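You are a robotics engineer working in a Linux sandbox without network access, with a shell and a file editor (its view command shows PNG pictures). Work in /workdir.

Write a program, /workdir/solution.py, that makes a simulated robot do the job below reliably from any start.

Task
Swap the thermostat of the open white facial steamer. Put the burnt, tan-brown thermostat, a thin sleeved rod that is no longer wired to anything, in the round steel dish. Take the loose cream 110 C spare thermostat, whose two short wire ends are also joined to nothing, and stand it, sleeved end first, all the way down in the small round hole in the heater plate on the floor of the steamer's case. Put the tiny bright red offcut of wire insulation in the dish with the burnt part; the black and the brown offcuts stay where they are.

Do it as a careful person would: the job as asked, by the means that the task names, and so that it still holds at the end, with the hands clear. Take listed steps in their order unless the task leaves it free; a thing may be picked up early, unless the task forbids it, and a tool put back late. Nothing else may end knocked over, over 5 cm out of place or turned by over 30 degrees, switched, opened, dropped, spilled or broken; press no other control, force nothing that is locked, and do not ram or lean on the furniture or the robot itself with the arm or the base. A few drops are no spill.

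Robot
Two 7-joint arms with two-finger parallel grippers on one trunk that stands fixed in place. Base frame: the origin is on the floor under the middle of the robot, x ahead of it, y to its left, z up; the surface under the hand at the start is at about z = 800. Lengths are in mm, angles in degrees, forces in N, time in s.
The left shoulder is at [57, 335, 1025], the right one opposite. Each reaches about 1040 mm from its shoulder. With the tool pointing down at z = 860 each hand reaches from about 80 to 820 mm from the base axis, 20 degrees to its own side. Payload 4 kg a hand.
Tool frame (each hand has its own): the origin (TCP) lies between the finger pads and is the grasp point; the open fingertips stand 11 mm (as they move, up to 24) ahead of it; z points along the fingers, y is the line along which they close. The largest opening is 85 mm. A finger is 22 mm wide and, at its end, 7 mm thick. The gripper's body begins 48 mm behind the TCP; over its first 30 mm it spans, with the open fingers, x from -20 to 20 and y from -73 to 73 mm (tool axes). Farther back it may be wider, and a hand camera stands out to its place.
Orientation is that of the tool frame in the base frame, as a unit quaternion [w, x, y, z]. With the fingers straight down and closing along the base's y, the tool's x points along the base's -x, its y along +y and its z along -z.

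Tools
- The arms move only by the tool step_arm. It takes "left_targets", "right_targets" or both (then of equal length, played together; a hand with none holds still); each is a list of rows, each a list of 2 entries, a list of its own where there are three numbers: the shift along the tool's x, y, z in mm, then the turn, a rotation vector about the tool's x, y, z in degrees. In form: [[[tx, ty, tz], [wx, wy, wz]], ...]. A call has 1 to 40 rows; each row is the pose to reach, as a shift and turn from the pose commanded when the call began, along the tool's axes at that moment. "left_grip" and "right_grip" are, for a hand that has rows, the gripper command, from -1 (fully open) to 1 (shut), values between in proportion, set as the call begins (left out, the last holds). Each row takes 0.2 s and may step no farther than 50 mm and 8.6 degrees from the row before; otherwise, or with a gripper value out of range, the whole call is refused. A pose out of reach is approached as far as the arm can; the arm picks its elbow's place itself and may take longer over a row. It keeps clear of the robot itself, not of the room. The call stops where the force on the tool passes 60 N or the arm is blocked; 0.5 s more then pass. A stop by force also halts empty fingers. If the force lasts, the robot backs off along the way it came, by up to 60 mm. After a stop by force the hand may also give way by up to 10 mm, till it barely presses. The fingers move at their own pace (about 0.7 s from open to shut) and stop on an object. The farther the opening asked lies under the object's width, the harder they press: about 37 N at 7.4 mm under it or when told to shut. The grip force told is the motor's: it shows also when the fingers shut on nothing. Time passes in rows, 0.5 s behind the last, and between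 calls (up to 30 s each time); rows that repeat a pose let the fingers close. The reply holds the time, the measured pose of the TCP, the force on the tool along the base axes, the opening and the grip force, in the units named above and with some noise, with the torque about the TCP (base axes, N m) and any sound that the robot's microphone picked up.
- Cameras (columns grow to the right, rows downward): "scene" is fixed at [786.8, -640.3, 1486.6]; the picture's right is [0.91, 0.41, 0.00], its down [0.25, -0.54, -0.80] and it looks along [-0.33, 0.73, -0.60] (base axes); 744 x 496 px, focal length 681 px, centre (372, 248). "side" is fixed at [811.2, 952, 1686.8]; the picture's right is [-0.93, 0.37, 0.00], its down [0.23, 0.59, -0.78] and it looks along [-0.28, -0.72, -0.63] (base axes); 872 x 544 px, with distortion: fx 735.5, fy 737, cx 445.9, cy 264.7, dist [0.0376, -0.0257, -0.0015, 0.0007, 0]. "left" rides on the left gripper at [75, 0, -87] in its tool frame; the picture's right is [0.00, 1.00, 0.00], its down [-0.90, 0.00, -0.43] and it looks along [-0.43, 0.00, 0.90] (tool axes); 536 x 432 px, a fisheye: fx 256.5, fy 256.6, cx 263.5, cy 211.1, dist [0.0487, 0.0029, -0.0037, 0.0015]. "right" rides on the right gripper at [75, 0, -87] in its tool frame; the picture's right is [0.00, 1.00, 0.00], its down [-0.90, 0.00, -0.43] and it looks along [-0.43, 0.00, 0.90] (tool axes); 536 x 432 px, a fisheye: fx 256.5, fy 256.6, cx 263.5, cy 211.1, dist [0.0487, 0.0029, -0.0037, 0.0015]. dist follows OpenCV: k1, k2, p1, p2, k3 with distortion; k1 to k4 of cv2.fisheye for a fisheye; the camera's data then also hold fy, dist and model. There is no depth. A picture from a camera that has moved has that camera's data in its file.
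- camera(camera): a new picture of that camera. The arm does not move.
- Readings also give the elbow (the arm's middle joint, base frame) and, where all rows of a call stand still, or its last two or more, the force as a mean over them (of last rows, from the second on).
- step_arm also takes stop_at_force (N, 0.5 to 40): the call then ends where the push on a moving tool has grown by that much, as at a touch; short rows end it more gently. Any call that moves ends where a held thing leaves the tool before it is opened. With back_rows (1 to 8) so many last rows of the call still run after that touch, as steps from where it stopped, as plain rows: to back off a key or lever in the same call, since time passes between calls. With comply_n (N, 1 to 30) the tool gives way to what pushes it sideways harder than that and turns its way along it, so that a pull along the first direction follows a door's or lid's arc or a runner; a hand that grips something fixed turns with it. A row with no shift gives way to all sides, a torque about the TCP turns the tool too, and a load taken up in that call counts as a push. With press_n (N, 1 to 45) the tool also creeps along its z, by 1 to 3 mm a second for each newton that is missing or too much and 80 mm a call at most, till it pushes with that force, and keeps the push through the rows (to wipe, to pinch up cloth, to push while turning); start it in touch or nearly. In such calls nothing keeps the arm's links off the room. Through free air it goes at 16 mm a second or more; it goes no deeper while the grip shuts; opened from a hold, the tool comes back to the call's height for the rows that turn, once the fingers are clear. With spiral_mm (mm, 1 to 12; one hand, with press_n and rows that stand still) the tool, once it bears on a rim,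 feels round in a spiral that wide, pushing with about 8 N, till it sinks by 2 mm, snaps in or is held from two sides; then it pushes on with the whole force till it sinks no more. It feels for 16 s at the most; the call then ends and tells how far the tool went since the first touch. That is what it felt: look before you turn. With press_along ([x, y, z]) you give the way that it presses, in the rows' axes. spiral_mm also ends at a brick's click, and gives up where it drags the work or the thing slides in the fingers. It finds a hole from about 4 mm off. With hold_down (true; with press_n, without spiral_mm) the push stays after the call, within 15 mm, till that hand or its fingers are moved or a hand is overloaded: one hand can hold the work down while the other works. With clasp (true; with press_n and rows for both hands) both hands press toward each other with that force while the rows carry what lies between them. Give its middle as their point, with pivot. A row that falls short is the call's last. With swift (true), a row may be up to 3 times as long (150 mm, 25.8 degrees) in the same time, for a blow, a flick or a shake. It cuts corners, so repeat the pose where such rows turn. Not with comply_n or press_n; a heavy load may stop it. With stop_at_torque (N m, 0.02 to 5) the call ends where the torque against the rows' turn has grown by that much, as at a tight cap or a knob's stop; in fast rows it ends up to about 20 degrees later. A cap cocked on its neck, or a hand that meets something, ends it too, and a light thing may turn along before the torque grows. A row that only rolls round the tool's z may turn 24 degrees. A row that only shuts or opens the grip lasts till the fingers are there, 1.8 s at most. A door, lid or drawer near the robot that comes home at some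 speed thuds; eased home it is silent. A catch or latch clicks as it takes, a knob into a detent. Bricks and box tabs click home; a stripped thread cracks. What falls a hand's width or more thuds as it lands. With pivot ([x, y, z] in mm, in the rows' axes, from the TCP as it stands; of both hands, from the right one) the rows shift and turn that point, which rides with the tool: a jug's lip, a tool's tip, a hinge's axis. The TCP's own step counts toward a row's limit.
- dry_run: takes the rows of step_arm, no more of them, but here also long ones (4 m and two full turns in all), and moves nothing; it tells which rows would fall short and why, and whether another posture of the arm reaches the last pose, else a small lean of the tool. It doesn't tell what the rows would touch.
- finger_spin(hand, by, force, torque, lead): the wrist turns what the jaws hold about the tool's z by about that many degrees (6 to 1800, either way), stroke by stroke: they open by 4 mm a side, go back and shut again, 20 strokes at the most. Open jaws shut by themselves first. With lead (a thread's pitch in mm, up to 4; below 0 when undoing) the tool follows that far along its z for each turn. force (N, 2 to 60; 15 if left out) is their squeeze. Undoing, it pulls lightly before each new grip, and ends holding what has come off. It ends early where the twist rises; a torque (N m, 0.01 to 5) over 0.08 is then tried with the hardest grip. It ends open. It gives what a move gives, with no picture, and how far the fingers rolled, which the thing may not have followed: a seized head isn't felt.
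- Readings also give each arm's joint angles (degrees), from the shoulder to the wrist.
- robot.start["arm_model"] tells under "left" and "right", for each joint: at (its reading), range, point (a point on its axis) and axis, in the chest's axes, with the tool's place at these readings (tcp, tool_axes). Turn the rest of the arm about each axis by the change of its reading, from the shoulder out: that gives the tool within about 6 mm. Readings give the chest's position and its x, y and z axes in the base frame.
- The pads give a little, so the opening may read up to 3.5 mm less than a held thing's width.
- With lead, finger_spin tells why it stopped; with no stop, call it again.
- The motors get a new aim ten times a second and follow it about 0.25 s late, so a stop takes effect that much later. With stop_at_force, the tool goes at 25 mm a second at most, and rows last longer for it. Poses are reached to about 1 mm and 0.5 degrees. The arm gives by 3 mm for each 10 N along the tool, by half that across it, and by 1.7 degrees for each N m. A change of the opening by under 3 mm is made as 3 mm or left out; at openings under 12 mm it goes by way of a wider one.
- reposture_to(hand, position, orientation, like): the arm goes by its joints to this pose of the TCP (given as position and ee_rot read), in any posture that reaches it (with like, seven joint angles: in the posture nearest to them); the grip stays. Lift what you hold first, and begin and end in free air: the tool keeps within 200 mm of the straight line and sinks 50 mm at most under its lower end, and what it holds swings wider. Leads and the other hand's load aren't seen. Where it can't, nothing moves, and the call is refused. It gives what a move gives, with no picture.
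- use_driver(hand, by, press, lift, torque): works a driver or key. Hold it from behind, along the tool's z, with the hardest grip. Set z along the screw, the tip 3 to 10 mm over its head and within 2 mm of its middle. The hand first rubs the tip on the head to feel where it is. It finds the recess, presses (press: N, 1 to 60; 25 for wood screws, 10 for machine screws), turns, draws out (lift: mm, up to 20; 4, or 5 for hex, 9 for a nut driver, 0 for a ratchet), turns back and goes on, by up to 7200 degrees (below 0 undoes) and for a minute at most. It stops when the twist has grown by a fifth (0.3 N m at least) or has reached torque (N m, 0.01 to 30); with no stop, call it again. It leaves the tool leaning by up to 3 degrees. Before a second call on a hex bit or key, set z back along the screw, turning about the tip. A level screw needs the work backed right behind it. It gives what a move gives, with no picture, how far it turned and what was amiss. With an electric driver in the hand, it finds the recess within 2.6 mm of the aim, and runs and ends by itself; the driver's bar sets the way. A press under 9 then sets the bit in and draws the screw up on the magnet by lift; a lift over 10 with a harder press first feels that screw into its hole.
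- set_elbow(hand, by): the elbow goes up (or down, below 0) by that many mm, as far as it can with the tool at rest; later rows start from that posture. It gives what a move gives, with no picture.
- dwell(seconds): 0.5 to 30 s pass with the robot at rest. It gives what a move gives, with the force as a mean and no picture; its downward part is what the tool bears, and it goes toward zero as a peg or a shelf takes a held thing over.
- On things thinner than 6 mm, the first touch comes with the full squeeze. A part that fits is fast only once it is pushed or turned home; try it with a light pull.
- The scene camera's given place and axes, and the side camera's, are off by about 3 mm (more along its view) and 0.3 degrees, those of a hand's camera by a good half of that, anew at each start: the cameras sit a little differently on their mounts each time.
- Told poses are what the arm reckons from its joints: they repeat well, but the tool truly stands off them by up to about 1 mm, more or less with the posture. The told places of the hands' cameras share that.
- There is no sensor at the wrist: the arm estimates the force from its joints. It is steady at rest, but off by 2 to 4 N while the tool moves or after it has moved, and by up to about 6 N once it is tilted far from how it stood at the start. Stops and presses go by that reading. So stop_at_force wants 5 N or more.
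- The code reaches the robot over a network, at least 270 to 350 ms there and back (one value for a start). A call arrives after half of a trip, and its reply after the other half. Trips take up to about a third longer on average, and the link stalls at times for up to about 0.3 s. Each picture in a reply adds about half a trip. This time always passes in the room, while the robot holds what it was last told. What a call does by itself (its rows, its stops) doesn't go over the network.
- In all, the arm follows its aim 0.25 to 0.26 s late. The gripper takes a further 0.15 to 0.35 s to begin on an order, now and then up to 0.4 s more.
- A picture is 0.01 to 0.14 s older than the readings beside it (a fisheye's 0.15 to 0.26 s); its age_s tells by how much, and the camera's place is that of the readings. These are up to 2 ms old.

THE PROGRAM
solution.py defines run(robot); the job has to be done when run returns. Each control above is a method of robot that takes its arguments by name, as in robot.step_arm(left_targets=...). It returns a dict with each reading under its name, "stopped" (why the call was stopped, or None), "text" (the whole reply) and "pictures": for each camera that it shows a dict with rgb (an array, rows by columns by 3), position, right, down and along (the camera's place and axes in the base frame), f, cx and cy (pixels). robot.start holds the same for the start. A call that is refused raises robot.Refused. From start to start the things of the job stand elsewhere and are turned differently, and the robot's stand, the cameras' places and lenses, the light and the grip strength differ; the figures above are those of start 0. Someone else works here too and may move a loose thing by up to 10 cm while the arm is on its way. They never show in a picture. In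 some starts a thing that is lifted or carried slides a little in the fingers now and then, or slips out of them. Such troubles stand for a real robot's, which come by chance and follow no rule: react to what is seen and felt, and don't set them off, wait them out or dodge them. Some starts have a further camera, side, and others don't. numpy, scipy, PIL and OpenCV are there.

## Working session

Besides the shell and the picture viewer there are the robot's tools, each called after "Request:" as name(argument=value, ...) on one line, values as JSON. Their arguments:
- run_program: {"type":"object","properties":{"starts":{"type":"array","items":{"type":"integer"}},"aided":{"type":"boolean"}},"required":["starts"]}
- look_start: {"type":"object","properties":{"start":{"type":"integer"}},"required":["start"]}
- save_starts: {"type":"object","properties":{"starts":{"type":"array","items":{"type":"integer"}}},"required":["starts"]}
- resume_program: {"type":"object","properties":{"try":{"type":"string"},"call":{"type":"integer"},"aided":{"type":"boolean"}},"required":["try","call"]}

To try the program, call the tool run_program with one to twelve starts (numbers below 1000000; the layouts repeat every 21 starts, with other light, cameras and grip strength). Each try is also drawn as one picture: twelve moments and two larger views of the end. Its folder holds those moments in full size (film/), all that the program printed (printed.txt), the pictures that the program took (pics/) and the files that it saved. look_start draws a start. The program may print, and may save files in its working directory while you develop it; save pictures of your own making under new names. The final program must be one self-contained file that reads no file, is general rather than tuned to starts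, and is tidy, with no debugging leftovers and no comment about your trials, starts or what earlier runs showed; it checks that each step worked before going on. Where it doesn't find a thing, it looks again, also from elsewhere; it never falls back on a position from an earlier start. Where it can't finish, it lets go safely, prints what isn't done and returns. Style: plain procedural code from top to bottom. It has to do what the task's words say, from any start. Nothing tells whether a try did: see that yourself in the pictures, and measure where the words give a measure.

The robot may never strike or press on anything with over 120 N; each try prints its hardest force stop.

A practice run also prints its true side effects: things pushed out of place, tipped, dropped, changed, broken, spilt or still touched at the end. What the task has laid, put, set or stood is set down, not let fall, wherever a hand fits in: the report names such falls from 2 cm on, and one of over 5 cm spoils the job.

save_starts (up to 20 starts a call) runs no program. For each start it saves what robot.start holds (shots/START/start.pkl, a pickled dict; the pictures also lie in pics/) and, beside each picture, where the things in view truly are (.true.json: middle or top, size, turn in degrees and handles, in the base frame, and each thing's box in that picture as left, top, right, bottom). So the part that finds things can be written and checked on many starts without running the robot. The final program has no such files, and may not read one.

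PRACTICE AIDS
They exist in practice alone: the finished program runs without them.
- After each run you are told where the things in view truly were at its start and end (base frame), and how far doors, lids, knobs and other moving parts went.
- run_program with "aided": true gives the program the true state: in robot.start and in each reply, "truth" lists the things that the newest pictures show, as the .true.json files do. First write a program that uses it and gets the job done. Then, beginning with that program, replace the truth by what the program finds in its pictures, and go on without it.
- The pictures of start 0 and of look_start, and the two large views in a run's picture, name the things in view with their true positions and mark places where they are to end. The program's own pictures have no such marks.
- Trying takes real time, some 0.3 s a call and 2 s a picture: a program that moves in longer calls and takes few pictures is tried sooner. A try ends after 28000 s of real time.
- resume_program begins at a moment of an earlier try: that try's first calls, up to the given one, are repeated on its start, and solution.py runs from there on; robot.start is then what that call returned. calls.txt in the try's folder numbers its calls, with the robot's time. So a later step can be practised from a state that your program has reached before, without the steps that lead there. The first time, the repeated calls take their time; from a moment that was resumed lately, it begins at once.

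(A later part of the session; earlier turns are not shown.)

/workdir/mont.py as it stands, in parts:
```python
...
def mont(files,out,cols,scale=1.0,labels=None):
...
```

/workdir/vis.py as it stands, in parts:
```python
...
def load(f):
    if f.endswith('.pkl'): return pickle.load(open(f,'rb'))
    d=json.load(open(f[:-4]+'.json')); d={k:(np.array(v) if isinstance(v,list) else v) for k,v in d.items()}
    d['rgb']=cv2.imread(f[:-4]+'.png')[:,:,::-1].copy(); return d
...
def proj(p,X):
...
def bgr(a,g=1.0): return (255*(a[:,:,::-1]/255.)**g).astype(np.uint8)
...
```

```bash
cd /workdir && cat src/d_find.py
```

```text
# ---------------------------------------------------------------- finding things

def edge_field(views, points, faint):
    """Edge directions on a grid, as doubled angles, averaged over the views that show it."""
    total, count = np.zeros(points.shape[:2], complex), np.zeros(points.shape[:2])
    for view in views:
        shade = cv2.GaussianBlur(np.log(colours(view, points) + 12), (0, 0), 0.8)
        slope = np.gradient(shade, axis=0) + 1j * np.gradient(shade, axis=1)
        seen = in_sight(view, points)
        total += seen * (slope ** 2).mean(2) / ((np.abs(slope) ** 2).mean(2) + faint ** 2)
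        count += seen
    return total / np.maximum(count, 1)


def outline_marks(outline):
    """Evenly spaced points of an outline, as complex numbers, and its directions there."""
    corners = np.append(outline, outline[:1], 0) @ (1, 1j)
    lengths = np.append(0, np.cumsum(np.abs(np.diff(corners))))
    marks = np.interp(np.linspace(0, lengths[-1], 240, endpoint=False), lengths, corners)
    tangents = np.roll(marks, -1) - np.roll(marks, 1)
    return marks, tangents / np.abs(tangents)


def fit_outline(views, outline, height, centre, half, yaws):
    """Where a level outline fits the edges best: (x, y, yaw) and the share that fits."""
    marks, tangents = outline_marks(outline)
    size = np.abs(marks).max()
    points = level_grid(centre, height, half + size, 4.0)
    field, best = edge_field(views, points, 0.06), (-1, None)
    reach = int(size / 4) + 2
    for yaw in yaws:
        spin = np.exp(1j * np.radians(yaw))
        cells = np.round(-marks * spin / 4) + reach * (1 + 1j)
        pattern = np.zeros((2 * reach + 1, 2 * reach + 1), complex)
        np.add.at(pattern, (cells.real.astype(int), cells.imag.astype(int)),
                  -np.conj(tangents * spin) ** 2)
        fit = fftconvolve(field, pattern, "same").real
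        peak = np.unravel_index(fit.argmax(), fit.shape)
        if fit[peak] > best[0]:
            best = fit[peak], np.array([*points[peak][:2], yaw])
    points = level_grid(best[1], height, size + 20, 2.0)
    field, corner = edge_field(views, points, 0.05), points[0, 0, :2] @ (1, 1j)

    def misfits(place):
        spin = np.exp(1j * np.radians(place[2]))
        cells = (marks * spin + place[0] + 1j * place[1] - corner) / 2
        found = map_coordinates(field, [cells.real, cells.imag], order=1)
        return (found * np.conj(tangents * spin) ** 2).real

    place = minimize(lambda p: misfits(p).mean(), best[1], method="Nelder-Mead", options=dict(
        initial_simplex=best[1] + np.vstack([np.zeros(3), 3 * np.eye(3)]), xatol=0.05)).x
    return place, -misfits(place).sum() / max(np.count_nonzero(misfits(place)), 0.7 * len(marks))


def find_steamer(views, centre, half):
    """Notes the steamer's place and turn; tells whether its rim was seen."""
    place, share = fit_outline(views, RIM, RIM_HEIGHT, centre, half, range(0, 360, 4))
    if share > 0.55:
        state["steamer"] = place
    return share > 0.55


def find_dish(views, centre, half):
    """Notes the dish's place; tells whether its rim was seen."""
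    rim = np.array([DISH_RADIUS * level(a)[:2] for a in range(0, 360, 6)])
    place, share = fit_outline(views, rim, DISH_HEIGHT, centre, half, [0])
    if share > 0.58:
        state["dish"] = place[:2]
    return share > 0.58


def behind_steamer(view, point):
    """Whether the line of sight to a point meets the steamer."""
    shares = np.linspace(0, RIM_HEIGHT, 8) / (view["position"][2] - TABLE)
    sight = point + shares[:, None] * (view["position"] - point)
    return outside(sight, on_steamer(RIM)).min() < 0


def find_things(view, kind, centre, half, rest=GROUND):
    """Bars of the kind's size and colour that lie at about the height `rest`.

    Each is (doubt, middle, direction), the least doubtful first. Far from the camera a thin
    thing blurs into the ground and in glare it turns white, so the bounds widen with both.
    """
    grain = 0.5 if half < 150 else 1.0
    points = level_grid(centre, rest + kind["width"] / 2, half, grain)
    image, seen = colours(view, points), in_sight(view, points)
    shade = cv2.GaussianBlur(np.log(image + 10) @ np.float32(kind["tint"]), (0, 0), 0.7 / grain)
    span = int((kind["width"] + 9) / grain) | 1
    relief = cv2.morphologyEx(shade, cv2.MORPH_TOPHAT, np.ones((span, span), np.uint8))
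    inner = cv2.erode(np.uint8(seen), np.ones((3, 3), np.uint8), borderValue=0) > 0
    glare, found = (image * view["white"]).max(2) > 238, []
    for threshold in kind["levels"]:
        mask = np.uint8((relief > threshold) & seen)
        _, labels, boxes, _ = cv2.connectedComponentsWithStats(mask)
        areas, usual = boxes[:, 4] * grain ** 2, kind["length"] * kind["width"]
        for label in np.flatnonzero((areas > 0.4 * usual) & (areas < 2 * usual + 130)):
            left, top, width, height = boxes[label, :4]
            box = np.s_[top:top + height, left:left + width]
            part = labels[box] == label
            spots, weights = points[box][part], relief[box][part]
            middle = spots.mean(0)
            spread, directions = np.linalg.eigh(np.cov(spots[:, :2].T))
            thickness, length = np.sqrt(12 * np.abs(spread))
            shades = image[box][part][np.argsort(np.where(glare[box][part], 0, -weights))]
            red, green, blue = shades[:len(shades) // 3].mean(0) + 1
            warm, yellow = np.log(red / blue), np.log(green / blue)
            slack = np.clip((np.linalg.norm(middle - view["position"]) - 210) / 600, 0, 0.45)
            paled = slack + glare[box][part].mean()
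            if (inner[box][part].all() and abs(length - kind["length"]) < 6 + 6 * slack
                    and kind["width"] * 0.55 < thickness < kind["width"] + 4 + 6 * slack
                    and areas[label] > 0.8 * length * thickness
                    and 0.35 < threshold / weights.max() < 0.8
                    and kind["warm"][0] * (1 - slack) < warm < kind["warm"][1] * (1 + slack)
                    and kind["yellow"][0] - 0.15 * paled < yellow < kind["yellow"][1]
                    and not behind_steamer(view, middle)):
                doubt = (abs(length - kind["length"]) / 12 + slack
                         + abs(yellow - np.mean(kind["yellow"])) / np.ptp(kind["yellow"])
                         - min(weights.max() / kind["levels"][-1], 1.3))
                found.append((doubt, middle, np.array([*directions[:, 1], 0])))
    return distinct(found)


def distinct(things):
    """The least doubtful of the things at each place, in order."""
    things = sorted(things, key=lambda thing: thing[0])
    return [thing for index, thing in enumerate(things)
            if all(np.linalg.norm(thing[1] - better[1]) > 18 for better in things[:index])]


def wire_side(view, middle, direction):
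    """The direction from the middle of a lying thermostat to its wire ends."""
    marks = []
    for way in (direction, -direction):
        points = grid(middle + 31 * way, way, np.cross(UP, way), (5, 7), 0.5)
        shade = np.log(colours(view, points).mean(2) + 10)
        relief = shade - cv2.blur(shade, (11, 1))
        marks.append(np.abs(cv2.blur(relief, (1, 9))[:, 6:-6]).mean())
    return direction if marks[0] > marks[1] else -direction


def sleeve_end(view, middle, way):
    """Where the cream sleeve ends on the line from its middle along `way`, or None."""
    points = grid(middle + SLEEVE / 2 * way, way, unit(np.cross(way, view["position"] - middle)),
                  (19, 6), 0.5)
    shade = cv2.blur(np.log(colours(view, points)[..., 1] + 10), (7, 5))
    drop = (shade[:-8] - shade[8:]) * (shade[:-8] > shade.max() - 0.7)
    row, column = np.unravel_index(drop.argmax(), drop.shape)
    if drop[row, column] < 0.3:
        return None
    sight = unit(view["position"] - middle)
    end_face = ROD_RADIUS * abs(sight @ way) / np.linalg.norm(np.cross(sight, way))
    return points[row + 4, points.shape[1] // 2] - end_face * way


def disc_contrast(shade, grain, inner, outer):
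    """For each cell, the mean of a disc about it less the mean of a ring about that."""
    reach = int(outer[1] / grain)
    radius = grain * np.hypot(*np.mgrid[-reach:reach + 1, -reach:reach + 1])
    disc, ring = radius < inner, (radius > outer[0]) & (radius < outer[1])
    return cv2.filter2D(shade, -1, disc / disc.sum() - ring / ring.sum())


def find_hole(view, near):
    """The middle of the black mouth of the hole, or None."""
    points = level_grid(near, HOLE_HEIGHT, 18, 0.25)
    shade = colours(view, points)[..., :2].mean(2)
    brass = np.median(shade)
    contrast = disc_contrast(np.minimum(shade / brass, 0.9), 0.25, HOLE_RADIUS - 0.3, (5.3, 7.5))
    contrast[~in_sight(view, points) | (np.linalg.norm(points - near, axis=2) > 10)] = 0
    cell = np.unravel_index(contrast.argmin(), contrast.shape)
    return points[cell] if contrast[cell] < -0.38 else None


def find_hanging_end(view, near, way):
    """The middle of the sleeve's lower end on a rod that points along `way` from the fingers."""
    aside = view["tool"][:, 1]
    points = grid(near, np.cross(aside, way), aside, (22, 10), 0.25)
    shade = np.log(colours(view, points)[..., 1:].mean(2) + 15)
    ahead, across = 0.25 * np.mgrid[-26:27, -26:27]
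    radius = np.where(ahead > 0, np.hypot(ahead, across), np.abs(across)) + 9 * (ahead < -2)
    body, rim = radius < ROD_RADIUS - 0.5, (radius > ROD_RADIUS + 0.2) & (radius < ROD_RADIUS + 2.7)
    contrast = cv2.filter2D(shade, -1, body / body.sum() - rim / rim.sum())
    contrast[~in_sight(view, points + ROD_RADIUS * np.cross(aside, way))
             | (np.abs((points - view["tcp"]) @ aside) > 3.5)] = 0
    cell = np.unravel_index(contrast.argmax(), contrast.shape)
    return points[cell] if contrast[cell] > 0.45 else None


def hole_filled(view, hole):
    """Whether the light end of a sleeve stands where the black hole was."""
    points = level_grid(hole, HOLE_HEIGHT - HOLE_DEPTH + CAP + SLEEVE, 18, 0.25)
    shade = colours(view, points)[..., 1:].mean(2)
    over_hole = np.linalg.norm(points[..., :2] - hole[:2], axis=2) < 3
    return np.quantile(shade[over_hole], 0.4) > 1.3 * np.median(shade)
```

```bash
cd /workdir && cat src/e_job.py
```

```text
# ---------------------------------------------------------------- searching

def survey_pose(hand, index):
    x, y, z, lean = SURVEY[index]
    return np.array([x, y * SIDE[hand], TABLE + z]), frame(0, lean)


def survey(index):
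    """Pictures of the bench from both hands, from one of several pairs of high poses."""
    play({hand: route(hand, *survey_pose(hand, index)) for hand in SIDE}, jaws=85)
    return [look(hand) for hand in SIDE]


def find_fixtures(views):
    """Adds to the views till they show the steamer and the dish."""
    steamer_seen = False
    for index in range(len(SURVEY)):
        views = views + survey(index)
        steamer_seen = steamer_seen or find_steamer(views[-2:], (600, 0), 450)
        if steamer_seen and any(find_dish(some, (550, 0), 560) for some in (views, views[-2:])):
            state["views"] = views
            return
    raise Unfinished("the steamer or the dish is not to be seen")


def in_dish(point):
    return np.linalg.norm(point[:2] - state["dish"]) < DISH_RADIUS - 6


def rest_at(point):
    return DISH_FLOOR if in_dish(point) else GROUND


def note_place(kind, point):
    """Keeps the place round which a thing is to be looked for first."""
    state["places"][kind["name"]] = np.array([*point[:2], TABLE])


def spot(view, kind, near, half, stretch=1.0):
    """The thing's middle and direction in a close picture, or None; a spare's is to its wires."""
    looks = OFFCUT_ON_STEEL if kind is OFFCUT and in_dish(near) else kind
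    looks = dict(looks, length=stretch * looks["length"])
    things = find_things(view, looks, near, half, rest_at(near))
    if not things or things[0][0] > 0.25:
        return None
    _, middle, direction = things[0]
    note_place(kind, middle)
    return middle, wire_side(view, middle, direction) if kind is SPARE else direction


def spot_again(view, kind, middle):
    """Confirms a thing from close by; one that leans on something seems shorter or longer."""
    return (spot(view, kind, middle, 60) or spot(view, kind, middle, 38, 0.8)
            or spot(view, kind, middle, 42, 1.25))


def inspect(kind, place, swing=0.0):
    """Looks closely round a place with the handier hand; the thing if it is there."""
    for hand in sorted(SIDE, key=lambda h: np.linalg.norm(place - state[h]["shoulder"])
                       + 0.6 * np.linalg.norm(place - pose(h)[0])):
        view = look_at(hand, place, swing)
        if view is not None:
            find_dish([view], state["dish"], 120)
            return spot(view, kind, place, 145)
    return None


def find(kind):
    """Where a thing lies now: first where it was last known, then all over the bench."""
    tried = []
    for index in range(len(SURVEY) + 1):
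        if kind["name"] in state["places"] and index < 3:
            thing = inspect(kind, state["places"][kind["name"]], (0, 70, -70)[index])
            if thing:
                return thing
        views = survey(index - 1) if index else state["views"]
        likely = distinct([thing for view in views
                           for thing in find_things(view, kind, view["position"], 450)])
        for doubt, place, _ in likely[:2]:
            if doubt < 0.1 + 0.15 * index and all(np.linalg.norm(place - p) > 30 for p in tried):
                tried.append(place)
                state["places"].setdefault(kind["name"], place)
                thing = inspect(kind, place)
                if thing:
                    return thing
    raise Unfinished(f"the {kind['name']} is not to be seen")


# ---------------------------------------------------------------- picking up and setting down

def standing(point, axes):
    """The TCP that stands the fingertips on a point."""
    return point - (FINGERTIP - 3) * axes[:, 2] + (3 + 11 * abs(axes[2, 0])) * UP


def can_stand(hand, point, axes, room):
    """Whether the hand reaches down to a point in these axes, with that much room round it."""
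    position = standing(point, axes)
    return (all(reaches(hand, position + rise * UP, axes) for rise in (-8, 25))
            and all(clearance(hand, position + rise * UP, axes, not in_dish(point)) > room
                    for rise in (0, CARRY / 2, CARRY)))


def reach_down(hand, point, headings):
    """The most upright axes, with one of the headings, in which the fingertips reach a point."""
    bearing = azimuth_of(point - state[hand]["shoulder"])
    for lean in sorted(range(-32, 33, 4), key=abs):
        for heading in sorted(headings, key=lambda h: abs(wrap(h - bearing))):
            if can_stand(hand, point, frame(heading, lean), 4):
                return frame(heading, lean)
    return None


def lower(hand, point, axes):
    """Feels down till the fingertips touch; tells whether that was at the point's height."""
    position = standing(point, axes)
    if move(hand, position + 12 * UP, axes, step=5, touch=8):
        if not move(hand, position - 9 * UP, axes, step=2, touch=6):
            return abs(pose(hand)[0][2] - position[2]) < 7
    return False


def lift(hand):
    return move(hand, *raised(hand, *pose(hand), CARRY))


def pinch(hand, point, axes, jaws):
    """Closes the fingers on a thing that lies at the point and lifts it; tells whether it came."""
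    if state[hand]["kind"] is OFFCUT:  # of leaning fingertips, only the low corners get down to it
        point = point + np.clip(40 * axes[2, 0], -7, 7) * level(azimuth_of(axes[:, 0]))
    if lower(hand, point, axes):
        set_jaws(hand, jaws[1])
        if not holding(hand):
            set_jaws(hand, jaws[0])
    lift(hand)
    return holding(hand)


def grip_point(kind, middle, direction):
    """Where the fingertips stand: a spare is held near its cap, which leaves the wire ends free."""
    point = np.array([*middle[:2], TABLE + rest_at(middle)])
    return point - 9 * direction if kind is SPARE else point


def choose_grasp(kind, middle, direction):
    """A hand, its axes and whether that grip serves the next step; None if no hand reaches."""
    point, heading = grip_point(kind, middle, direction), azimuth_of(direction) + kind["turned"]
    if kind is SPARE:
        useful = [(other(state["fitter"]), [heading])]
    else:
        useful = [(hand, [heading, heading + 180]) for hand in SIDE if dish_pose(hand, 0)]
    makeshift = [[(hand, heading + np.array([0, 0, 180, 180]) + skew * np.array([1, -1, 1, -1]))
                  for hand in SIDE] for skew in (0, 22, 45, kind["turned"])]
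    for options in [useful] + makeshift:
        grasps = [(hand, reach_down(hand, point, headings)) for hand, headings in options]
        grasps = [(hand, axes, options is useful) for hand, axes in grasps if axes is not None]
        if grasps:
            return min(grasps, key=lambda grasp: 5000 * abs(grasp[1][2, 0])
                       + np.linalg.norm(point - state[grasp[0]]["shoulder"]))
    return None


def take(kind):
    """Picks a thing up and tells with which hand; None if it belongs in the dish and lies there.

    After two misses the fingers come down off its middle, as something may be in their way.
    What can only be had in a makeshift grip is first laid down in the open.
    """
    thing, sidesteps = None, cycle(SIDESTEPS)
    for _ in range(14):
        middle, direction = thing or find(kind)
        if kind is not SPARE and in_dish(middle):
            return None
        grasp = choose_grasp(kind, middle, direction)
        if grasp is None:
            raise Unfinished(f"the {kind['name']} lies out of reach")
        hand, axes, serves = grasp
        jaws = kind["jaws"] if serves else JAWS_ASKEW
        behind = grip_point(kind, middle, direction) - 8 * level(azimuth_of(axes[:, 0]))
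        there = travel(hand, *raised(hand, standing(behind, axes), axes, CARRY), jaws[0])
        thing = spot_again(look(hand), kind, middle) if there else None
        if thing is None:
            continue
        way = thing[1] if kind is SPARE else thing[1] * np.sign(thing[1] @ direction)
        if np.linalg.norm(thing[0] - middle) > 20 or way @ direction < 0.95:
            continue
        axes = turn(turn_between(direction, way)) @ axes
        heading, (ahead, aside) = azimuth_of(axes[:, 0]), next(sidesteps)
        point = (grip_point(kind, *thing) + ahead * kind["length"] * level(heading)
                 + aside * level(heading + 90))
        if can_stand(hand, point, axes, 0):
            thing, lying = None, level(heading - kind["turned"])
            state[hand].update(kind=kind, along=axes.T @ lying * np.sign(lying @ way), hanging=[],
                               lean=np.degrees(np.arcsin(axes[2, 0])))
            if pinch(hand, point, axes, jaws):
                if serves and not ahead:
                    return hand
                lay_down(hand)
                sidesteps = cycle(SIDESTEPS)
    raise Unfinished(f"the {kind['name']} could not be picked up")


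def still_held(hand):
    """Whether the hand has its thing; that is looked for under the hand if it has not."""
    note_place(state[hand]["kind"], pose(hand)[0])
    return holding(hand)


def set_down(hand, point, axes):
    """Lowers the held thing onto the point and lets go; tells whether it was set down there."""
    rests = lower(hand, point, axes) and still_held(hand)
    if rests:
        set_jaws(hand, JAWS_READY)
    lift(hand)
    return rests


def headings_near(hand):
    now = azimuth_of(pose(hand)[1][:, 0])
    return [now + turned for turned in sorted(range(-165, 181, 15), key=abs)]


def bare_places():
    """Places on the bench between the arms, the barest and most central first."""
    points = level_grid((470, 0), GROUND, 260, 4.0)
    clutter = cv2.dilate(np.abs(edge_field(state["views"], points, 0.15)), np.ones((23, 23)))
    cost = clutter + np.linalg.norm(points[..., :2] - (450, 0), axis=2) / 1000
    cost += np.linalg.norm(points[..., :2] - state["dish"], axis=2) < DISH_RADIUS + 70
    some = np.s_[35:100:8, 15:120:8]
    return points[some].reshape(-1, 3)[cost[some].ravel().argsort()]


def swing_flat(hand, point, axes):
    """Stands a hanging spare on its cap and arcs the fingers down to the point, so that it lies."""
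    for side in (1, -1):
        to_cap = side * (PROTRUSION + 6) * level(azimuth_of(axes[:, 0]))
        arc = [(standing(point + (PROTRUSION - 6) * np.cos(angle) * UP
                         + (1 - np.sin(angle)) * to_cap, axes), axes)
               for angle in np.radians(range(0, 90, 8))]
        if move(hand, arc[0][0] + 15 * UP, axes) and play({hand: path(hand, arc, 5)}, touch=18):
            return
        lift(hand)


def lay_down(hand):
    """Lays the held thing on a bare place, turned so that it can be taken in a useful grip."""
    for point in bare_places()[:12]:
        for heading in headings_near(hand):
            axes = frame(heading, state[hand]["lean"])
            grasp = can_stand(hand, point, axes, 25) and choose_grasp(
                state[hand]["kind"], point, axes @ state[hand]["along"])
            if grasp and grasp[2] and abs(grasp[1][2, 0]) < 0.01:
                travel(hand, *raised(hand, standing(point, axes), axes, CARRY))
                if hanging(hand):
                    swing_flat(hand, point, axes)
                if not still_held(hand) or set_down(hand, point, axes):
                    return
                break
    raise Unfinished(f"there is no place to lay the {state[hand]['kind']['name']} down")


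# ---------------------------------------------------------------- the dish

def dish_pose(hand, lean):
    """A point on the dish's floor, clear of what lies there, and axes that reach it."""
    middle = np.array([*state["dish"], TABLE + DISH_FLOOR])
    for heading in headings_near(hand):
        point = middle + 20 * state.get("free side", level(heading + 90))
        if can_stand(hand, point, frame(heading, lean), 15):
            return point, frame(heading, lean)
    return None


def carry_to_dish(hand):
    """Sets the held thing down in the dish; tells whether it is then seen there."""
    for swing in (0, 60, -60, 0, 0):
        goal = dish_pose(hand, state[hand]["lean"])
        if goal is None:
            break
        point, axes = goal
        behind = point - 25 * level(azimuth_of(axes[:, 0]))
        travel(hand, *raised(hand, standing(behind, axes), axes, CARRY))
        if not still_held(hand):
            return False
        expected = state["dish"]
        if not find_dish([look(hand)], expected, 110):
            view = look_at(hand, expected, swing)
            if view is not None:
                find_dish([view], expected, 200)
        elif np.linalg.norm(state["dish"] - expected) < 8:
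            if set_down(hand, point + (*(state["dish"] - expected), 0), axes):
                thing = spot(look(hand), state[hand]["kind"], point, 70)
                return thing is not None and in_dish(thing[0])
    if still_held(hand):
        lay_down(hand)
        find_fixtures([])
    return False


def put_in_dish(kind):
    for _ in range(6):
        hand = take(kind)
        if hand is None or carry_to_dish(hand):
            taken = state["places"][kind["name"]][:2]
            state["free side"] = level(azimuth_of(state["dish"] - taken))
            return
    raise Unfinished(f"the {kind['name']} did not get into the dish")


# ---------------------------------------------------------------- the spare

def by_hole(offset=(0, 0), rise=0.0):
    """A point that lies off the hole's mouth by an offset in the steamer's frame."""
    return np.array([*on_steamer(HOLE_AT + offset), TABLE + HOLE_HEIGHT + rise])


def choose_fitter():
    """Notes the hand that gets down to the hole, and how it is turned against the steamer."""
    for turned in sorted(range(-170, 181, 15), key=lambda angle: abs(angle - 10)):
        axes = frame(state["steamer"][2] + turned, INSERT_LEAN)
        deepest = by_hole(rise=PROTRUSION - HOLE_DEPTH) - FINGERTIP * axes[:, 2]
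        bulk = deepest + HAND_BULK @ axes.T
        room = np.maximum(-outside(bulk, on_steamer(RIM)), bulk[:, 2] - TABLE - RIM_HEIGHT).min()
        for hand in sorted(SIDE, key=lambda h: np.linalg.norm(deepest - state[h]["shoulder"])):
            if room > 8 and all(reaches(hand, deepest + rise * UP, axes) for rise in (0, 85)):
                state.update(fitter=hand, fit_turn=turned)
                return
    raise Unfinished("no hand reaches the hole")


def meeting_poses(giver):
    """Poses of both hands, in a V over the bench, and the way that the spare's cap then points."""
    side = SIDE[giver]
    down, fingers = unit([0, side, -1]), unit([0, -side, -1])
    give_axes = (np.column_stack([-down, np.cross(down, fingers), fingers])
                 @ turn(turn_between(state[giver]["along"], [1, 0, 0])))
    take_axes = turn(turn_between(-UP, down)) @ frame(0, INSERT_LEAN)
    for tip in [np.array([x, y * side, TABLE + z]) for z in (100, 150, 220)
                for x in (440, 400, 480, 360) for y in (-60, 0, -120, 60)]:
        give_at = tip - 13 * down - (FINGERTIP - ROD_RADIUS) * give_axes[:, 2]
        take_at = tip - PROTRUSION * down - FINGERTIP * take_axes[:, 2]
        if all(reaches(hand, position, axes) and clearance(hand, position, axes) > 30
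               for hand, position, axes in (
                   (giver, give_at, give_axes), (giver, give_at - 130 * fingers, give_axes),
                   (other(giver), take_at, take_axes),
                   (other(giver), take_at - 120 * down, take_axes))):
            return (give_at, give_axes), (take_at, take_axes), down
    raise Unfinished("there is no room to pass the spare from hand to hand")


def pass_spare(giver, taker):
    """Gives the spare to the fitting hand; tells whether that holds it by the wire ends."""
    give, (take_at, take_axes), down = meeting_poses(giver)
    if arrived(giver, *give) or travel(giver, *give):
        play({taker: route(taker, take_at - 120 * down, take_axes)}, jaws=JAWS_READY)
        move(taker, take_at - 40 * down, take_axes)
    if still_held(giver) and arrived(taker, take_at - 40 * down, take_axes):
        view = look(giver)
        way = view["tool"] @ state[giver]["along"]
        gripped = view["tcp"] + (FINGERTIP - ROD_RADIUS) * view["tool"][:, 2]
        end = sleeve_end(view, gripped + 10 * way, way)
        if end is not None:
            fingertips = end + (PROTRUSION - CAP - SLEEVE) * way
            if move(taker, fingertips - FINGERTIP * take_axes[:, 2], take_axes, step=5, touch=8):
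                set_jaws(taker, 0)
    if holding(taker) and opening(taker) < 2 * ROD_RADIUS - 1.5:
        tip = FINGERTIP * UP + PROTRUSION * (take_axes.T @ down)
        state[taker].update(kind=SPARE, along=level(180), hanging=[tip], lean=INSERT_LEAN)
        set_jaws(giver, JAWS_READY)
        shift(giver, 15 * down - 30 * give[1][:, 2])
        shift(giver, 25 * down - 100 * give[1][:, 2])
        go_home(giver)
        return still_held(taker)
    set_jaws(taker, JAWS_READY)
    shift(taker, -90 * down)
    go_home(taker)
    note_place(SPARE, pose(giver)[0])
    return False


def fitting_axes(lean=INSERT_LEAN):
    return frame(state["steamer"][2] + state["fit_turn"], lean)


def over_case(hand, tip):
    """The pose that holds the tip, given in the tool's frame, over the hole and above the rim."""
    for lean in np.arange(INSERT_LEAN, 50, 3):
        axes = fitting_axes(lean)
        position = by_hole(PAST_SPLICE, RIM_HEIGHT + 22 - HOLE_HEIGHT) - axes @ tip
        if reaches(hand, position, axes):
            return position, axes
    raise Unfinished("no hand reaches over the steamer")


def measure_tip(view, tip, way):
    """The tip in the tool's frame as this picture shows it, or None."""
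    tool = view["tool"]
    end = find_hanging_end(view, view["tcp"] + tool @ (tip - CAP * way), tool @ way)
    return None if end is None else tool.T @ (end - view["tcp"]) + CAP * way


def sight_hole(hand, axes, tip):
    """The hole, and the tip in the tool's frame, once two pictures agree on the tip; else None.

    Both come from the same camera in the same attitude, so the error of its mount drops out.
    """
    last = None
    for offset in SIGHTING:
        there = move(hand, by_hole(offset, 48) - axes @ tip, axes, step=10, touch=10)
        if not (there and holding(hand)):
            break
        view = look(hand)
        hole, seen = find_hole(view, by_hole()), measure_tip(view, tip, axes.T @ -UP)
        if all(p is not None for p in (hole, seen, last)) and np.linalg.norm(seen - last) < 1.2:
            return hole, (seen + last) / 2
        last = seen
    return None


def feel_into_hole(hand, mouth, axes):
    """Takes the tip past the splice and down the hole till it touches; tells how deep it got."""
    aside = by_hole(PAST_SPLICE) - by_hole()
    way = [(mouth + offset, axes) for offset in (aside + 42 * UP, aside + 12 * UP, 6 * UP)]
    if play({hand: path(hand, way, 5)}, touch=8) and move(hand, mouth + 5 * UP, axes):
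        move(hand, mouth - (HOLE_DEPTH + 5) * UP, axes, step=1.5, touch=6)
    return mouth[2] - pose(hand)[0][2]


def insert_spare(hand):
    """Stands the spare in the hole; tells whether it is then seen there."""
    straight = state[hand]["hanging"][0]
    there = travel(hand, *over_case(hand, straight))
    if not (still_held(hand) and there):
        return False
    axes, hole, tip, seated = fitting_axes(), by_hole(), straight, False
    for nudge in [np.zeros(3)] * 2 + [1.8 * level(angle) for angle in range(0, 360, 90)]:
        sighted = sight_hole(hand, axes, tip)
        if sighted is None or np.linalg.norm(sighted[1] - straight) > 9:
            break
        hole, tip = sighted
        mouth = hole + nudge - axes @ tip
        depth = feel_into_hole(hand, mouth, axes)
        if depth > HOLE_DEPTH - 8:
            set_jaws(hand, 12)
        shift(hand, (depth + 45) * UP, step=8)
        if not holding(hand):
            break
    if not holding(hand):
        for offset in SIGHTING[:2]:
            move(hand, by_hole(offset, 48) - axes @ tip, axes, step=10, touch=10)
            seated = seated or hole_filled(look(hand), hole)
    move(hand, *over_case(hand, straight))
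    return seated


def fit_spare():
    for _ in range(5):
        choose_fitter()
        giver = take(SPARE)
        if pass_spare(giver, other(giver)) and insert_spare(other(giver)):
            return
        for hand in SIDE:
            if holding(hand):
                lay_down(hand)
        find_fixtures([])
    raise Unfinished("the spare did not get into the hole")


# ---------------------------------------------------------------- the job

def let_go(hand):
    """Sets down what the hand still holds: on a bare place, or else straight below it."""
    try:
        lay_down(hand)
    except Unfinished:
        shift(hand, (TABLE - pose(hand)[0][2]) * UP, step=3, touch=6)
        set_jaws(hand, JAWS_READY)
        lift(hand)


def run(robot):
    state.clear()
    state.update(robot=robot, reading=robot.start, places={},
                 **{hand: {"asked": 85, "hanging": []} for hand in SIDE})
    measure_arms(robot.start)
    to_do = ["put the burnt thermostat in the dish", "stand the spare in the hole",
             "put the red offcut in the dish", "see that the burnt thermostat is still in the dish"]
    try:
        first_views = [prepared(robot.start["pictures"][hand], hand) for hand in SIDE]
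        for hand in SIDE:
            unwind(hand, *survey_pose(hand, 0))
        find_fixtures(first_views)
        put_in_dish(BURNT)
        to_do.pop(0)
        fit_spare()
        to_do.pop(0)
        put_in_dish(OFFCUT)
        to_do.pop(0)
        put_in_dish(BURNT)
        print("Done: burnt thermostat and red offcut in the dish, spare in the hole.")
    except (Unfinished, robot.Refused) as trouble:
        print(f"Stopped: {trouble}. Not done: {'; '.join(to_do)}.")
    for hand in SIDE:
        try:
            if holding(hand):
                let_go(hand)
            go_home(hand)
        except robot.Refused as trouble:
            print(f"The {hand} hand could not be cleared: {trouble}")
```

```bash
cd /workdir && ls runs | tail -20 && ls runs/024_start745684 runs/024_start745684/pics | head -120 && cat runs/024_start745684/printed.txt && sed -n 55,100p runs/024_start745684/calls.txt | cut -c1-160
```

```text
022_start1007
022_start1010
023_start1003
023_start1007
023_start1018
024_start700001
024_start712345
024_start723458
024_start734571
024_start745684
024_start756797
024_start767910
024_start779023
024_start790136
024_start801249
024_start812362
024_start823475
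025_start745684
025_start790136
026_start790136
runs/024_start745684:
calls.txt
film
film.png
pics
printed.txt
solution.py

runs/024_start745684/pics:
000_left.json
000_left.png
000_right.json
000_right.png
000_scene.json
000_scene.png
000_side.json
000_side.png
006_left.json
006_left.png
007_right.json
007_right.png
010_left.json
010_left.png
012_left.json
012_left.png
020_left.json
020_left.png
027_left.json
027_left.png
029_right.json
029_right.png
033_left.json
033_left.png
044_left.json
044_left.png
056_right.json
056_right.png
058_right.json
058_right.png
069_right.json
069_right.png
074_right.json
074_right.png
078_left.json
078_left.png
085_left.json
085_left.png
087_left.json
087_left.png
090_left.json
090_left.png
092_left.json
092_left.png
093_right.json
093_right.png
095_right.json
095_right.png
098_left.json
098_left.png
099_right.json
099_right.png
101_left.json
101_left.png
102_right.json
102_right.png
105_left.json
105_left.png
106_right.json
106_right.png
109_right.json
109_right.png
112_left.json
112_left.png
113_right.json
113_right.png
Stopped: the red offcut is not to be seen. Not done: put the red offcut in the dish; see that the burnt thermostat is still in the dish.
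55 125.0 s step_arm
56 125.4 s camera
57 128.7 s step_arm
58 132.8 s step_arm
59 133.1 s camera
60 136.3 s step_arm
61 139.4 s step_arm
62 141.1 s step_arm
63 142.7 s step_arm
64 145.5 s step_arm
65 145.9 s camera
66 148.1 s step_arm
67 148.4 s camera
68 152.2 s step_arm
69 152.5 s camera
70 155.8 s step_arm
71 156.2 s camera
72 156.7 s camera
73 160.1 s step_arm
74 160.4 s camera
75 163.3 s step_arm
76 163.6 s camera
77 164.1 s camera
78 167.2 s step_arm
79 167.6 s camera
80 168.0 s camera
81 170.9 s step_arm
82 171.2 s camera
83 171.8 s camera
84 175.1 s step_arm
85 177.3 s step_arm
86 177.8 s camera
87 181.2 s step_arm
88 181.5 s camera
89 182.0 s camera
90 184.2 s step_arm
91 185.8 s step_arm
```

```bash
cd /workdir && cat src/dev.py src/faults.py fb.py off.py ds.py tr.py mont.py vis.py
```

```text
# ================= development wrapper =================
import pickle as _pk, traceback as _tb, builtins as _bi
_run=run
TRUTH={}
LOG=[]
_F=open('trace.txt','w')
def _t(*a): _bi.print(*a,file=_F,flush=True)
def _r(x,n=1):
    if isinstance(x,dict): return x.get('name','{}')
    if isinstance(x,(tuple,list)): return '('+','.join(_r(y,n) for y in x)+')'
    if isinstance(x,np.ndarray): return str(np.round(x,n).tolist()) if x.size<5 else '[..]'
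    if isinstance(x,(float,np.floating)): return str(round(float(x),2))
    return str(x)
def _trace(name):
    f=globals()[name]
    def g(*a,**k):
        r=f(*a,**k); _t('    >',name,*[_r(x) for x in a if isinstance(x,str) or (isinstance(x,dict) and 'tint' in x)],'=',_r(r)); return r
    globals()[name]=g
for _n in ('fit_outline','spot','sleeve_end','find_hole','measure_tip','hole_filled','pinch','lower','carry_to_dish','pass_spare','insert_spare','lay_down','swing_flat','feel_into_hole','let_go'):
    if _n in globals(): _trace(_n)
class _Proxy:
    def __init__(s,r): s.r=r; s.start=r.start; s.Refused=r.Refused; s.n=0; s.note(r.start)
    def note(s,r):
        for t in r.get('truth') or []:
            if t['name']=='insulation offcut' and t['name'] in TRUTH and t['centre'][1]<-380: continue
            o=TRUTH.get(t['name']); TRUTH[t['name']]=t
            if o and t['name'] in('steel parts dish','facial steamer','red wire splice') and np.linalg.norm(np.subtract(o['centre'],t['centre']))>2: _t('    TRUTH moved',t['name'],o['centre'],t['centre'])
    def __getattr__(s,k):
        f=getattr(s.r,k)
        def g(**a):
            who='<'.join([x.name for x in _tb.extract_stack()[-2::-1] if x.name not in('command','play','g','_fault','run','_run','<module>','_run_code','_run_module_as_main','<listcomp>')][:3])
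            r=(_fault(s,k,f,a,who) if _PLAN else f(**a)); s.n+=1; s.note(r)
            if k=='camera':
                c=a['camera']; d=dict(r['pictures'][c]); rgb=d.pop('rgb')
                LOG.append(dict(n=s.n,camera=c,pic=d,who=who,truth=r.get('truth'),known=dict(TRUTH),reading={x:y for x,y in state['reading'].items() if x not in('pictures','truth','arm_model')},tag=who))
                _t(f'[{s.n}] cam#{len(LOG)-1} {c} {who}')
                for t in r.get('truth') or []:
                    if t['name'] in('spare thermostat','burnt thermostat','insulation offcut'):
                        for h in SIDE:
                            p,R=pose(h); q=R.T@(np.array(t['centre'])-p)
                            if holding(h) and np.linalg.norm(q)<70: _t('    TRUTH in',h,t['name'],_r(q),t['yaw'],t['tilt'])
            else:
                hs=[h for h in('left','right') if h+'_targets' in a] or [a.get('hand','right')]
                ex=[l[:90] for l in r['text'].split('\n') if not any(l.startswith(x) for x in('time','left_','right_','chest','left joints allow','right joints allow'))]
                ex=['TOUCH' if 'changed by as much' in l or 'changed by as m' in l else l for l in ex]
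                _t(f"[{s.n}] t={r.get('time')} {who}",*[f"{h[0].upper()}{r.get(h+'_position')} o={r.get(h+'_opening')} Fz={r.get(h+'_ft_force')[2]}" for h in hs],ex or '')
            return r
        return g
_PLAN=[]
def run(robot):
    if '_FAULTS' in globals(): _PLAN.extend(_FAULTS.get(str(round(robot.start['left_position'][0]))+','+str(round(robot.start['right_position'][2])),[])); _t('    > PLAN',_PLAN)
    try: _run(_Proxy(robot))
    finally:
        _pk.dump(dict(log=LOG,start={k:v for k,v in robot.start.items()}),open('log.pkl','wb'))

# ================= injected faults (development only) =================
import copy as _cp
_BUSY=[]
def _stack(): return [x.name for x in _tb.extract_stack()]
def _relocate(kind,d,spin):
    """move a thing with the robot itself, then restore hands and the program's knowledge"""
    keep={k:_cp.deepcopy(v) for k,v in state.items() if k not in('robot','reading')}
    poses={h:pose(h) for h in SIDE}
    if kind=='dish':
        c=np.array([*state['dish'],TABLE+DISH_HEIGHT-14]); h='right'; go_home('left')
        a=frame(0); e=c+(DISH_RADIUS-4)*level(-90); state.pop('dish')
        travel(h,standing(e,a)+50*UP,a,40); move(h,standing(e,a),a); set_jaws(h,0); shift(h,6*UP); shift(h,np.array([*d,0.]),15); shift(h,-6*UP,2); set_jaws(h,40); shift(h,60*UP)
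        state['dish']=c[:2]+d
    else:
        kind=dict(b=BURNT,s=SPARE,o=OFFCUT)[kind]; m,w=find(kind); h=take(kind)
        p=np.array([m[0]+d[0],m[1]+d[1],TABLE+GROUND]); now=pose(h)[1]; hd=azimuth_of(now[:,0])+spin
        for lean in sorted(range(-32,41,4),key=abs):
            a=frame(hd,lean)
            if can_stand(h,p,a,2): break
        else: _t('    > RELOCATE impossible'); a=now; p=np.array([*m[:2],TABLE+GROUND])
        travel(h,*raised(h,standing(p,a),a,CARRY)); move(h,standing(p,a)-9*UP,a,3,touch=6); set_jaws(h,26); lift(h); look(h)
    for h in SIDE: go_home(h)
    for h in SIDE: travel(h,*poses[h],keep[h]['asked'])
    for k in list(state):
        if k not in('robot','reading'): del state[k]
    state.update(keep); _t('    > RELOCATED')
_travel=travel
def travel(hand,position,axes,jaws=None):
    if not _BUSY:
        for p in _PLAN:
            if p[0]=='move' and _tb.extract_stack()[-2].name==p[1] and _job()==p[2]:
                _BUSY.append(1); _PLAN.remove(p); _relocate(*p[3:]); _BUSY.pop(); break
    return _travel(hand,position,axes,jaws)
def _job():
    return 's' if 'fit_spare' in _stack() else 'o' if 'free side' in state else 'b'
def _fault(s,k,f,a,who):
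    if k=='step_arm' and not _BUSY:
        for p in _PLAN:
            h=[h for h in SIDE if h+'_targets' in a][0]
            if p[0]=='slip' and p[1] in who and _job()==p[2] and holding(h):
                _PLAN.remove(p); rows=a[h+'_targets']
                f(**{**a,h+'_targets':rows[:max(1,int(len(rows)*p[3]))]})
                f(**still(h),**{h+'_grip':1-2*24/85}); r=f(**still(h),**{h+'_grip':1-2*state[h]['asked']/85})
                _t('    > SLIP injected',h,r[h+'_position']); return dict(r,stopped='the held thing left the tool')
    return f(**a)
_sight=sight_hole
def sight_hole(*a):
    r=_sight(*a)
    if ('blind',) in _PLAN: _PLAN.remove(('blind',)); _t('    > BLIND injected'); return None
    return r
_ins=insert_spare
def insert_spare(hand):
    for p in _PLAN:
        if p[0]=='knock':   # swing the hanging spare by dragging it on the bench
            _PLAN.remove(p); pt=bare_places()[0]; a=frame(0,INSERT_LEAN); travel(hand,*raised(hand,standing(pt,a),a,CARRY))
            arc=[(standing(pt+44*np.cos(t)*UP-p[1]*56*np.sin(t)*level(0),a),a) for t in np.radians(range(0,p[2]+1,8))]
            move(hand,arc[0][0]+15*UP,a); play({hand:path(hand,arc,5)},touch=18); lift(hand); look(hand); _t('    > KNOCK injected'); break
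    return _ins(hand)
# usage: python3 fb.py "{1000:[...],...}"  -> dev build with injected faults
import sys,pickle
F=eval(sys.argv[1]); T={}
for n,plan in F.items():
    st=pickle.load(open(f'shots/{n}/start.pkl','rb')); T[f"{round(st['left_position'][0])},{round(st['right_position'][2])}"]=plan
s=''.join(open(f'src/{f}.py').read() for f in('a_head','b_move','c_cam','d_find','e_job','dev','faults'))
open('solution.py','w').write(s+f'\n_FAULTS={T!r}\n'); print(list(F))
from ds import *
import types,time
S=types.ModuleType('S'); exec(''.join(open(f'src/{f}.py').read() for f in('a_head','b_move','c_cam','d_find','e_job')),S.__dict__)
def reset(st):
    S.state.clear(); S.state.update(reading=st,places={},left={'hanging':[],'asked':85},right={'hanging':[],'asked':85}); S.measure_arms(st)
    return [S.prepared(st['pictures'][h],h) for h in('left','right')]
def view(p):
    S.state['reading']=p['reading']; return S.prepared(p,p['camera'])
np.set_printoptions(precision=1,suppress=True,linewidth=200)
from vis import *
import glob,os
def runlog(d):
    L=pickle.load(open(d+'/log.pkl','rb')); fs=sorted(f for f in glob.glob(d+'/pics/*.png') if not os.path.basename(f).startswith('000'))
    out=[]
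    assert len(fs)==len(L['log']),(len(fs),len(L['log']))
    for f,e in zip(fs,L['log']):
        p=dict(e['pic']); p={k:(np.array(v) if isinstance(v,list) else v) for k,v in p.items()}
        p['rgb']=cv2.imread(f)[:,:,::-1].copy(); p.update({k:v for k,v in e.items() if k!='pic'}); p['file']=f
        out.append(p)
    return L['start'],out
import sys,re,glob
for d in sys.argv[1:]:
    out=[];n=0
    for l in open(d+'/trace.txt'):
        l=l.rstrip()
        m=re.match(r'\[(\d+)\]',l)
        if m:
            n=m.group(1)
            ex=re.search(r"\[['\"](.*)\]$",l)
            if ex and ex.group(1).strip("'\"")!='TOUCH': out.append(f'[{n}]!'+l.split(' ',2)[2][:150])
            elif 'cam#' in l and 'survey' in l and 'left' in l: out.append('SURVEY')
            continue
        l=l.strip()
        if l.startswith('TRUTH moved red wire'): continue
        if l.startswith('TRUTH moved'): out.append(l); continue
        if l.startswith('TRUTH in'): p=l.split(); out.append(f'{{{p[2][0]}:'+''.join(l[l.index('['):].split('] ')[0].split())+'] '+l.split('] ')[1]+'}'); continue
        l=l[2:].replace(' thermostat','').replace('red offcut','offcut')
        if l.startswith('fit_outline'): out.append('f'+l.split(',')[-1][:-1]); continue
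        if l.startswith('lower') and 'True' in l: continue
        if l.startswith(('sleeve_end','find_hole')) and 'None' not in l: continue
        if l.startswith('spot') and 'None' not in l:
            v=re.findall(r'-?\d+\.?\d*',l); out.append(f'{l.split()[1]}@{float(v[0]):.0f},{float(v[1]):.0f}({v[3]},{v[4]})'); continue
        out.append(l.replace('measure_tip = ','tip').replace(', ',','))
    print('==',d); print(' | '.join(out))
import cv2,numpy as np,sys
def mont(files,out,cols,scale=1.0,labels=None):
    ims=[]
    for i,f in enumerate(files):
        im=cv2.imread(f) if isinstance(f,str) else f
        if scale!=1: im=cv2.resize(im,None,fx=scale,fy=scale,interpolation=cv2.INTER_AREA if scale<1 else cv2.INTER_CUBIC)
        im=im.copy()
        if labels: cv2.putText(im,str(labels[i]),(5,18),0,0.6,(0,255,0),2)
        ims.append(im)
    h=max(i.shape[0] for i in ims);w=max(i.shape[1] for i in ims)
    rows=(len(ims)+cols-1)//cols
    M=np.zeros((rows*h,cols*w,3),np.uint8)
    for k,im in enumerate(ims):
        M[k//cols*h:k//cols*h+im.shape[0],k%cols*w:k%cols*w+im.shape[1]]=im
    cv2.imwrite(out,M)
import numpy as np, cv2, pickle, json
from mont import mont
def load(f):
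    if f.endswith('.pkl'): return pickle.load(open(f,'rb'))
    d=json.load(open(f[:-4]+'.json')); d={k:(np.array(v) if isinstance(v,list) else v) for k,v in d.items()}
    d['rgb']=cv2.imread(f[:-4]+'.png')[:,:,::-1].copy(); return d
def axes(p): return np.array([p['right'],p['down'],p['along']],float)
def proj(p,X):
    X=np.asarray(X,float); c=(X-p['position'])@axes(p).T
    x,y,z=c[...,0],c[...,1],c[...,2]
    fy=p.get('fy',p['f'])
    if p.get('model')=='fisheye':
        r=np.hypot(x,y)+1e-9; t=np.arctan2(r,z); k=p['dist']; t2=t*t
        s=t*(1+t2*(k[0]+t2*(k[1]+t2*(k[2]+t2*k[3]))))/r
        return np.stack([p['cx']+p['f']*x*s,p['cy']+fy*y*s],-1)
    x=x/z;y=y/z
    if p.get('model')=='radial':
        k1,k2,p1,p2,k3=p['dist']; r2=x*x+y*y; g=1+r2*(k1+r2*(k2+r2*k3))
        x,y=x*g+2*p1*x*y+p2*(r2+2*x*x),y*g+p1*(r2+2*y*y)+2*p2*x*y
    return np.stack([p['cx']+p['f']*x,p['cy']+fy*y],-1)
def ray(p,uv):
    uv=np.asarray(uv,float); x=(uv[...,0]-p['cx'])/p['f']; y=(uv[...,1]-p['cy'])/p.get('fy',p['f'])
    if p.get('model')=='fisheye':
        d=np.hypot(x,y)+1e-9; t=d.copy(); k=p['dist']
        for _ in range(12):
            t2=t*t; t=d/(1+t2*(k[0]+t2*(k[1]+t2*(k[2]+t2*k[3]))))
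        c=np.stack([x/d*np.sin(t),y/d*np.sin(t),np.cos(t)],-1)
    else:
        if p.get('model')=='radial':
            k1,k2,p1,p2,k3=p['dist'];x0,y0=x,y
            for _ in range(8):
                r2=x*x+y*y; g=1+r2*(k1+r2*(k2+r2*k3))
                x,y=(x0-2*p1*x*y-p2*(r2+2*x*x))/g,(y0-p1*(r2+2*y*y)-2*p2*x*y)/g
        c=np.stack([x,y,np.ones_like(x)],-1); c/=np.linalg.norm(c,axis=-1,keepdims=True)
    return c@axes(p)
def onz(p,uv,z):
    d=ray(p,uv); return p['position']+d*((z-p['position'][2])/d[...,2])[...,None]
def ortho(p,c,half,z,res):
    """top view: image right = +y, image down = +x"""
    g=np.arange(-half,half+1e-6,res)
    X,Y=np.meshgrid(c[0]+g,c[1]+g,indexing='ij')
    uv=proj(p,np.stack([X,Y,np.full_like(X,z)],-1)).astype(np.float32)
    return cv2.remap(p['rgb'],uv[...,0],uv[...,1],cv2.INTER_CUBIC)
def bgr(a,g=1.0): return (255*(a[:,:,::-1]/255.)**g).astype(np.uint8)
def tri(ps,uvs):
    A=np.zeros((3,3));b=np.zeros(3)
    for p,uv in zip(ps,uvs):
        d=ray(p,uv);M=np.eye(3)-np.outer(d,d);A+=M;b+=M@p['position']
    return np.linalg.solve(A,b)
```

```bash
cd /workdir && cat > t15.py <<'E'
from vis import *
import glob
d='runs/024_start745684/pics/'
ims=[];lab=[]
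for f in sorted(glob.glob(d+'*.png')):
    n=int(f.split('/')[-1][:3])
    if n<78 or n>106: continue
    p=load(f); uv=proj(p,[458,-63,808])
    if not(20<uv[0]<516 and 20<uv[1]<412): continue
    u,v=uv.astype(int); c=cv2.getRectSubPix(p['rgb'],(70,70),(float(u),float(v)))
    ims.append(bgr(c,0.8)); lab.append(f.split('/')[-1][:5]+' %d'%np.linalg.norm(p['position']-[458,-63,808]))
mont(ims,'v/a.png',5,3.5,lab); print(lab)
E
python3 t15.py; python3 - <<'E'
import json
for t in json.load(open('/workdir/shots/1000/pics/000_scene.true.json')) if False else []: pass
import glob
f=glob.glob('/workdir/shots/1000/**/*scene.true.json',recursive=True); print(f)
j=json.load(open(f[0])); 
for t in (j if isinstance(j,list) else j.get('things',j)): print({k:v for k,v in t.items() if k!='box'})
E
```

```text
['078_l 170', '085_l 286', '087_l 287', '090_l 284', '092_l 507', '093_r 450', '095_r 286', '098_l 479', '099_r 416', '101_l 610', '102_r 522', '105_l 402', '106_r 352']
['/workdir/shots/1000/pics/000_scene.true.json']
{'name': 'burnt thermostat', 'centre': [769.0, 220.0, 809.0], 'size': [7.0, 7.0, 62.0], 'yaw': -90.0, 'tilt': 90, 'foot_top_z': [805.0, 812.0]}
{'name': 'steel parts dish', 'centre': [398.0, 156.0, 821.0], 'size': [150.0, 146.0, 42.0], 'yaw': 173.0, 'tilt': 0, 'foot_top_z': [800.0, 842.0]}
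{'name': 'spare thermostat', 'centre': [480.0, -181.0, 804.0], 'size': [7.0, 7.0, 62.0], 'yaw': 0.0, 'tilt': 90, 'foot_top_z': [800.0, 807.0]}
{'name': 'white switch lead', 'centre': [655.0, 13.0, 900.0], 'corners': [[674.0, 33.0, 897.0], [674.0, 33.0, 897.0], [639.0, -10.0, 895.0], [639.0, -10.0, 895.0]], 'top_z': 904.0}
{'name': 'steamer power switch', 'centre': [592.0, -19.0, 884.0], 'handles': [[588.0, -19.0, 882.0]], 'moves': 'turns', 'axis': [0.0, 1.0, 0.0], 'pivot': [603.0, -19.0, 889.0], 'now': -25.0, 'shut_open': [-25.0, 25.0]}
{'name': 'white lamp lead', 'centre': [669.0, 26.0, 881.0], 'corners': [[676.0, 25.0, 895.0], [676.0, 33.0, 860.0], [662.0, 25.0, 885.0], [665.0, 21.0, 893.0]], 'top_z': 897.0}
{'name': 'insulating tape', 'centre': [700.0, 285.0, 814.0], 'size': [62.0, 62.0, 19.0], 'yaw': 50.0, 'tilt': 0, 'foot_top_z': [805.0, 824.0]}
{'name': 'steamer cord', 'centre': [593.0, 441.0, 807.0], 'corners': [[683.0, 66.0, 847.0], [560.0, 702.0, 803.0], [527.0, 685.0, 803.0], [683.0, 66.0, 847.0]], 'top_z': 848.0}
{'name': 'brown wire', 'centre': [669.0, 5.0, 851.0], 'corners': [[687.0, 13.0, 860.0], [660.0, 15.0, 850.0], [658.0, 4.0, 842.0], [666.0, -20.0, 842.0]], 'top_z': 863.0}
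{'name': 'red wire', 'centre': [696.0, -10.0, 884.0], 'corners': [[718.0, 14.0, 887.0], [692.0, 33.0, 859.0], [669.0, -46.0, 883.0], [690.0, -50.0, 882.0]], 'top_z': 896.0}
{'name': 'blue wire', 'centre': [711.0, 14.0, 871.0], 'corners': [[723.0, -8.0, 866.0], [694.0, 27.0, 863.0], [692.0, 26.0, 859.0], [723.0, -8.0, 866.0]], 'top_z': 877.0}
{'name': 'heat knob', 'centre': [595.0, -74.0, 889.0], 'moves': 'turns', 'axis': [1.0, 0.0, 0.0], 'pivot': [604.0, -74.0, 889.0], 'now': 35.0, 'shut_open': [-35.0, 35.0]}
{'name': 'blackened fuse', 'centre': [670.0, 420.0, 803.0], 'size': [32.0, 6.0, 6.0], 'yaw': -11.0, 'tilt': 0, 'foot_top_z': [800.0, 806.0]}
{'name': 'insulating tape', 'centre': [755.0, 145.0, 814.0], 'size': [62.0, 62.0, 19.0], 'yaw': -70.0, 'tilt': 0, 'foot_top_z': [805.0, 824.0]}
{'name': 'thermostat lead', 'centre': [649.0, -30.0, 842.0], 'corners': [[661.0, -16.0, 842.0], [651.0, -10.0, 841.0], [645.0, -62.0, 844.0], [645.0, -62.0, 844.0]], 'top_z': 844.0}
{'name': 'heater wire', 'centre': [712.0, -2.0, 857.0], 'corners': [[731.0, -25.0, 852.0], [692.0, 21.0, 857.0], [692.0, 21.0, 857.0], [731.0, -25.0, 852.0]], 'top_z': 861.0}
```

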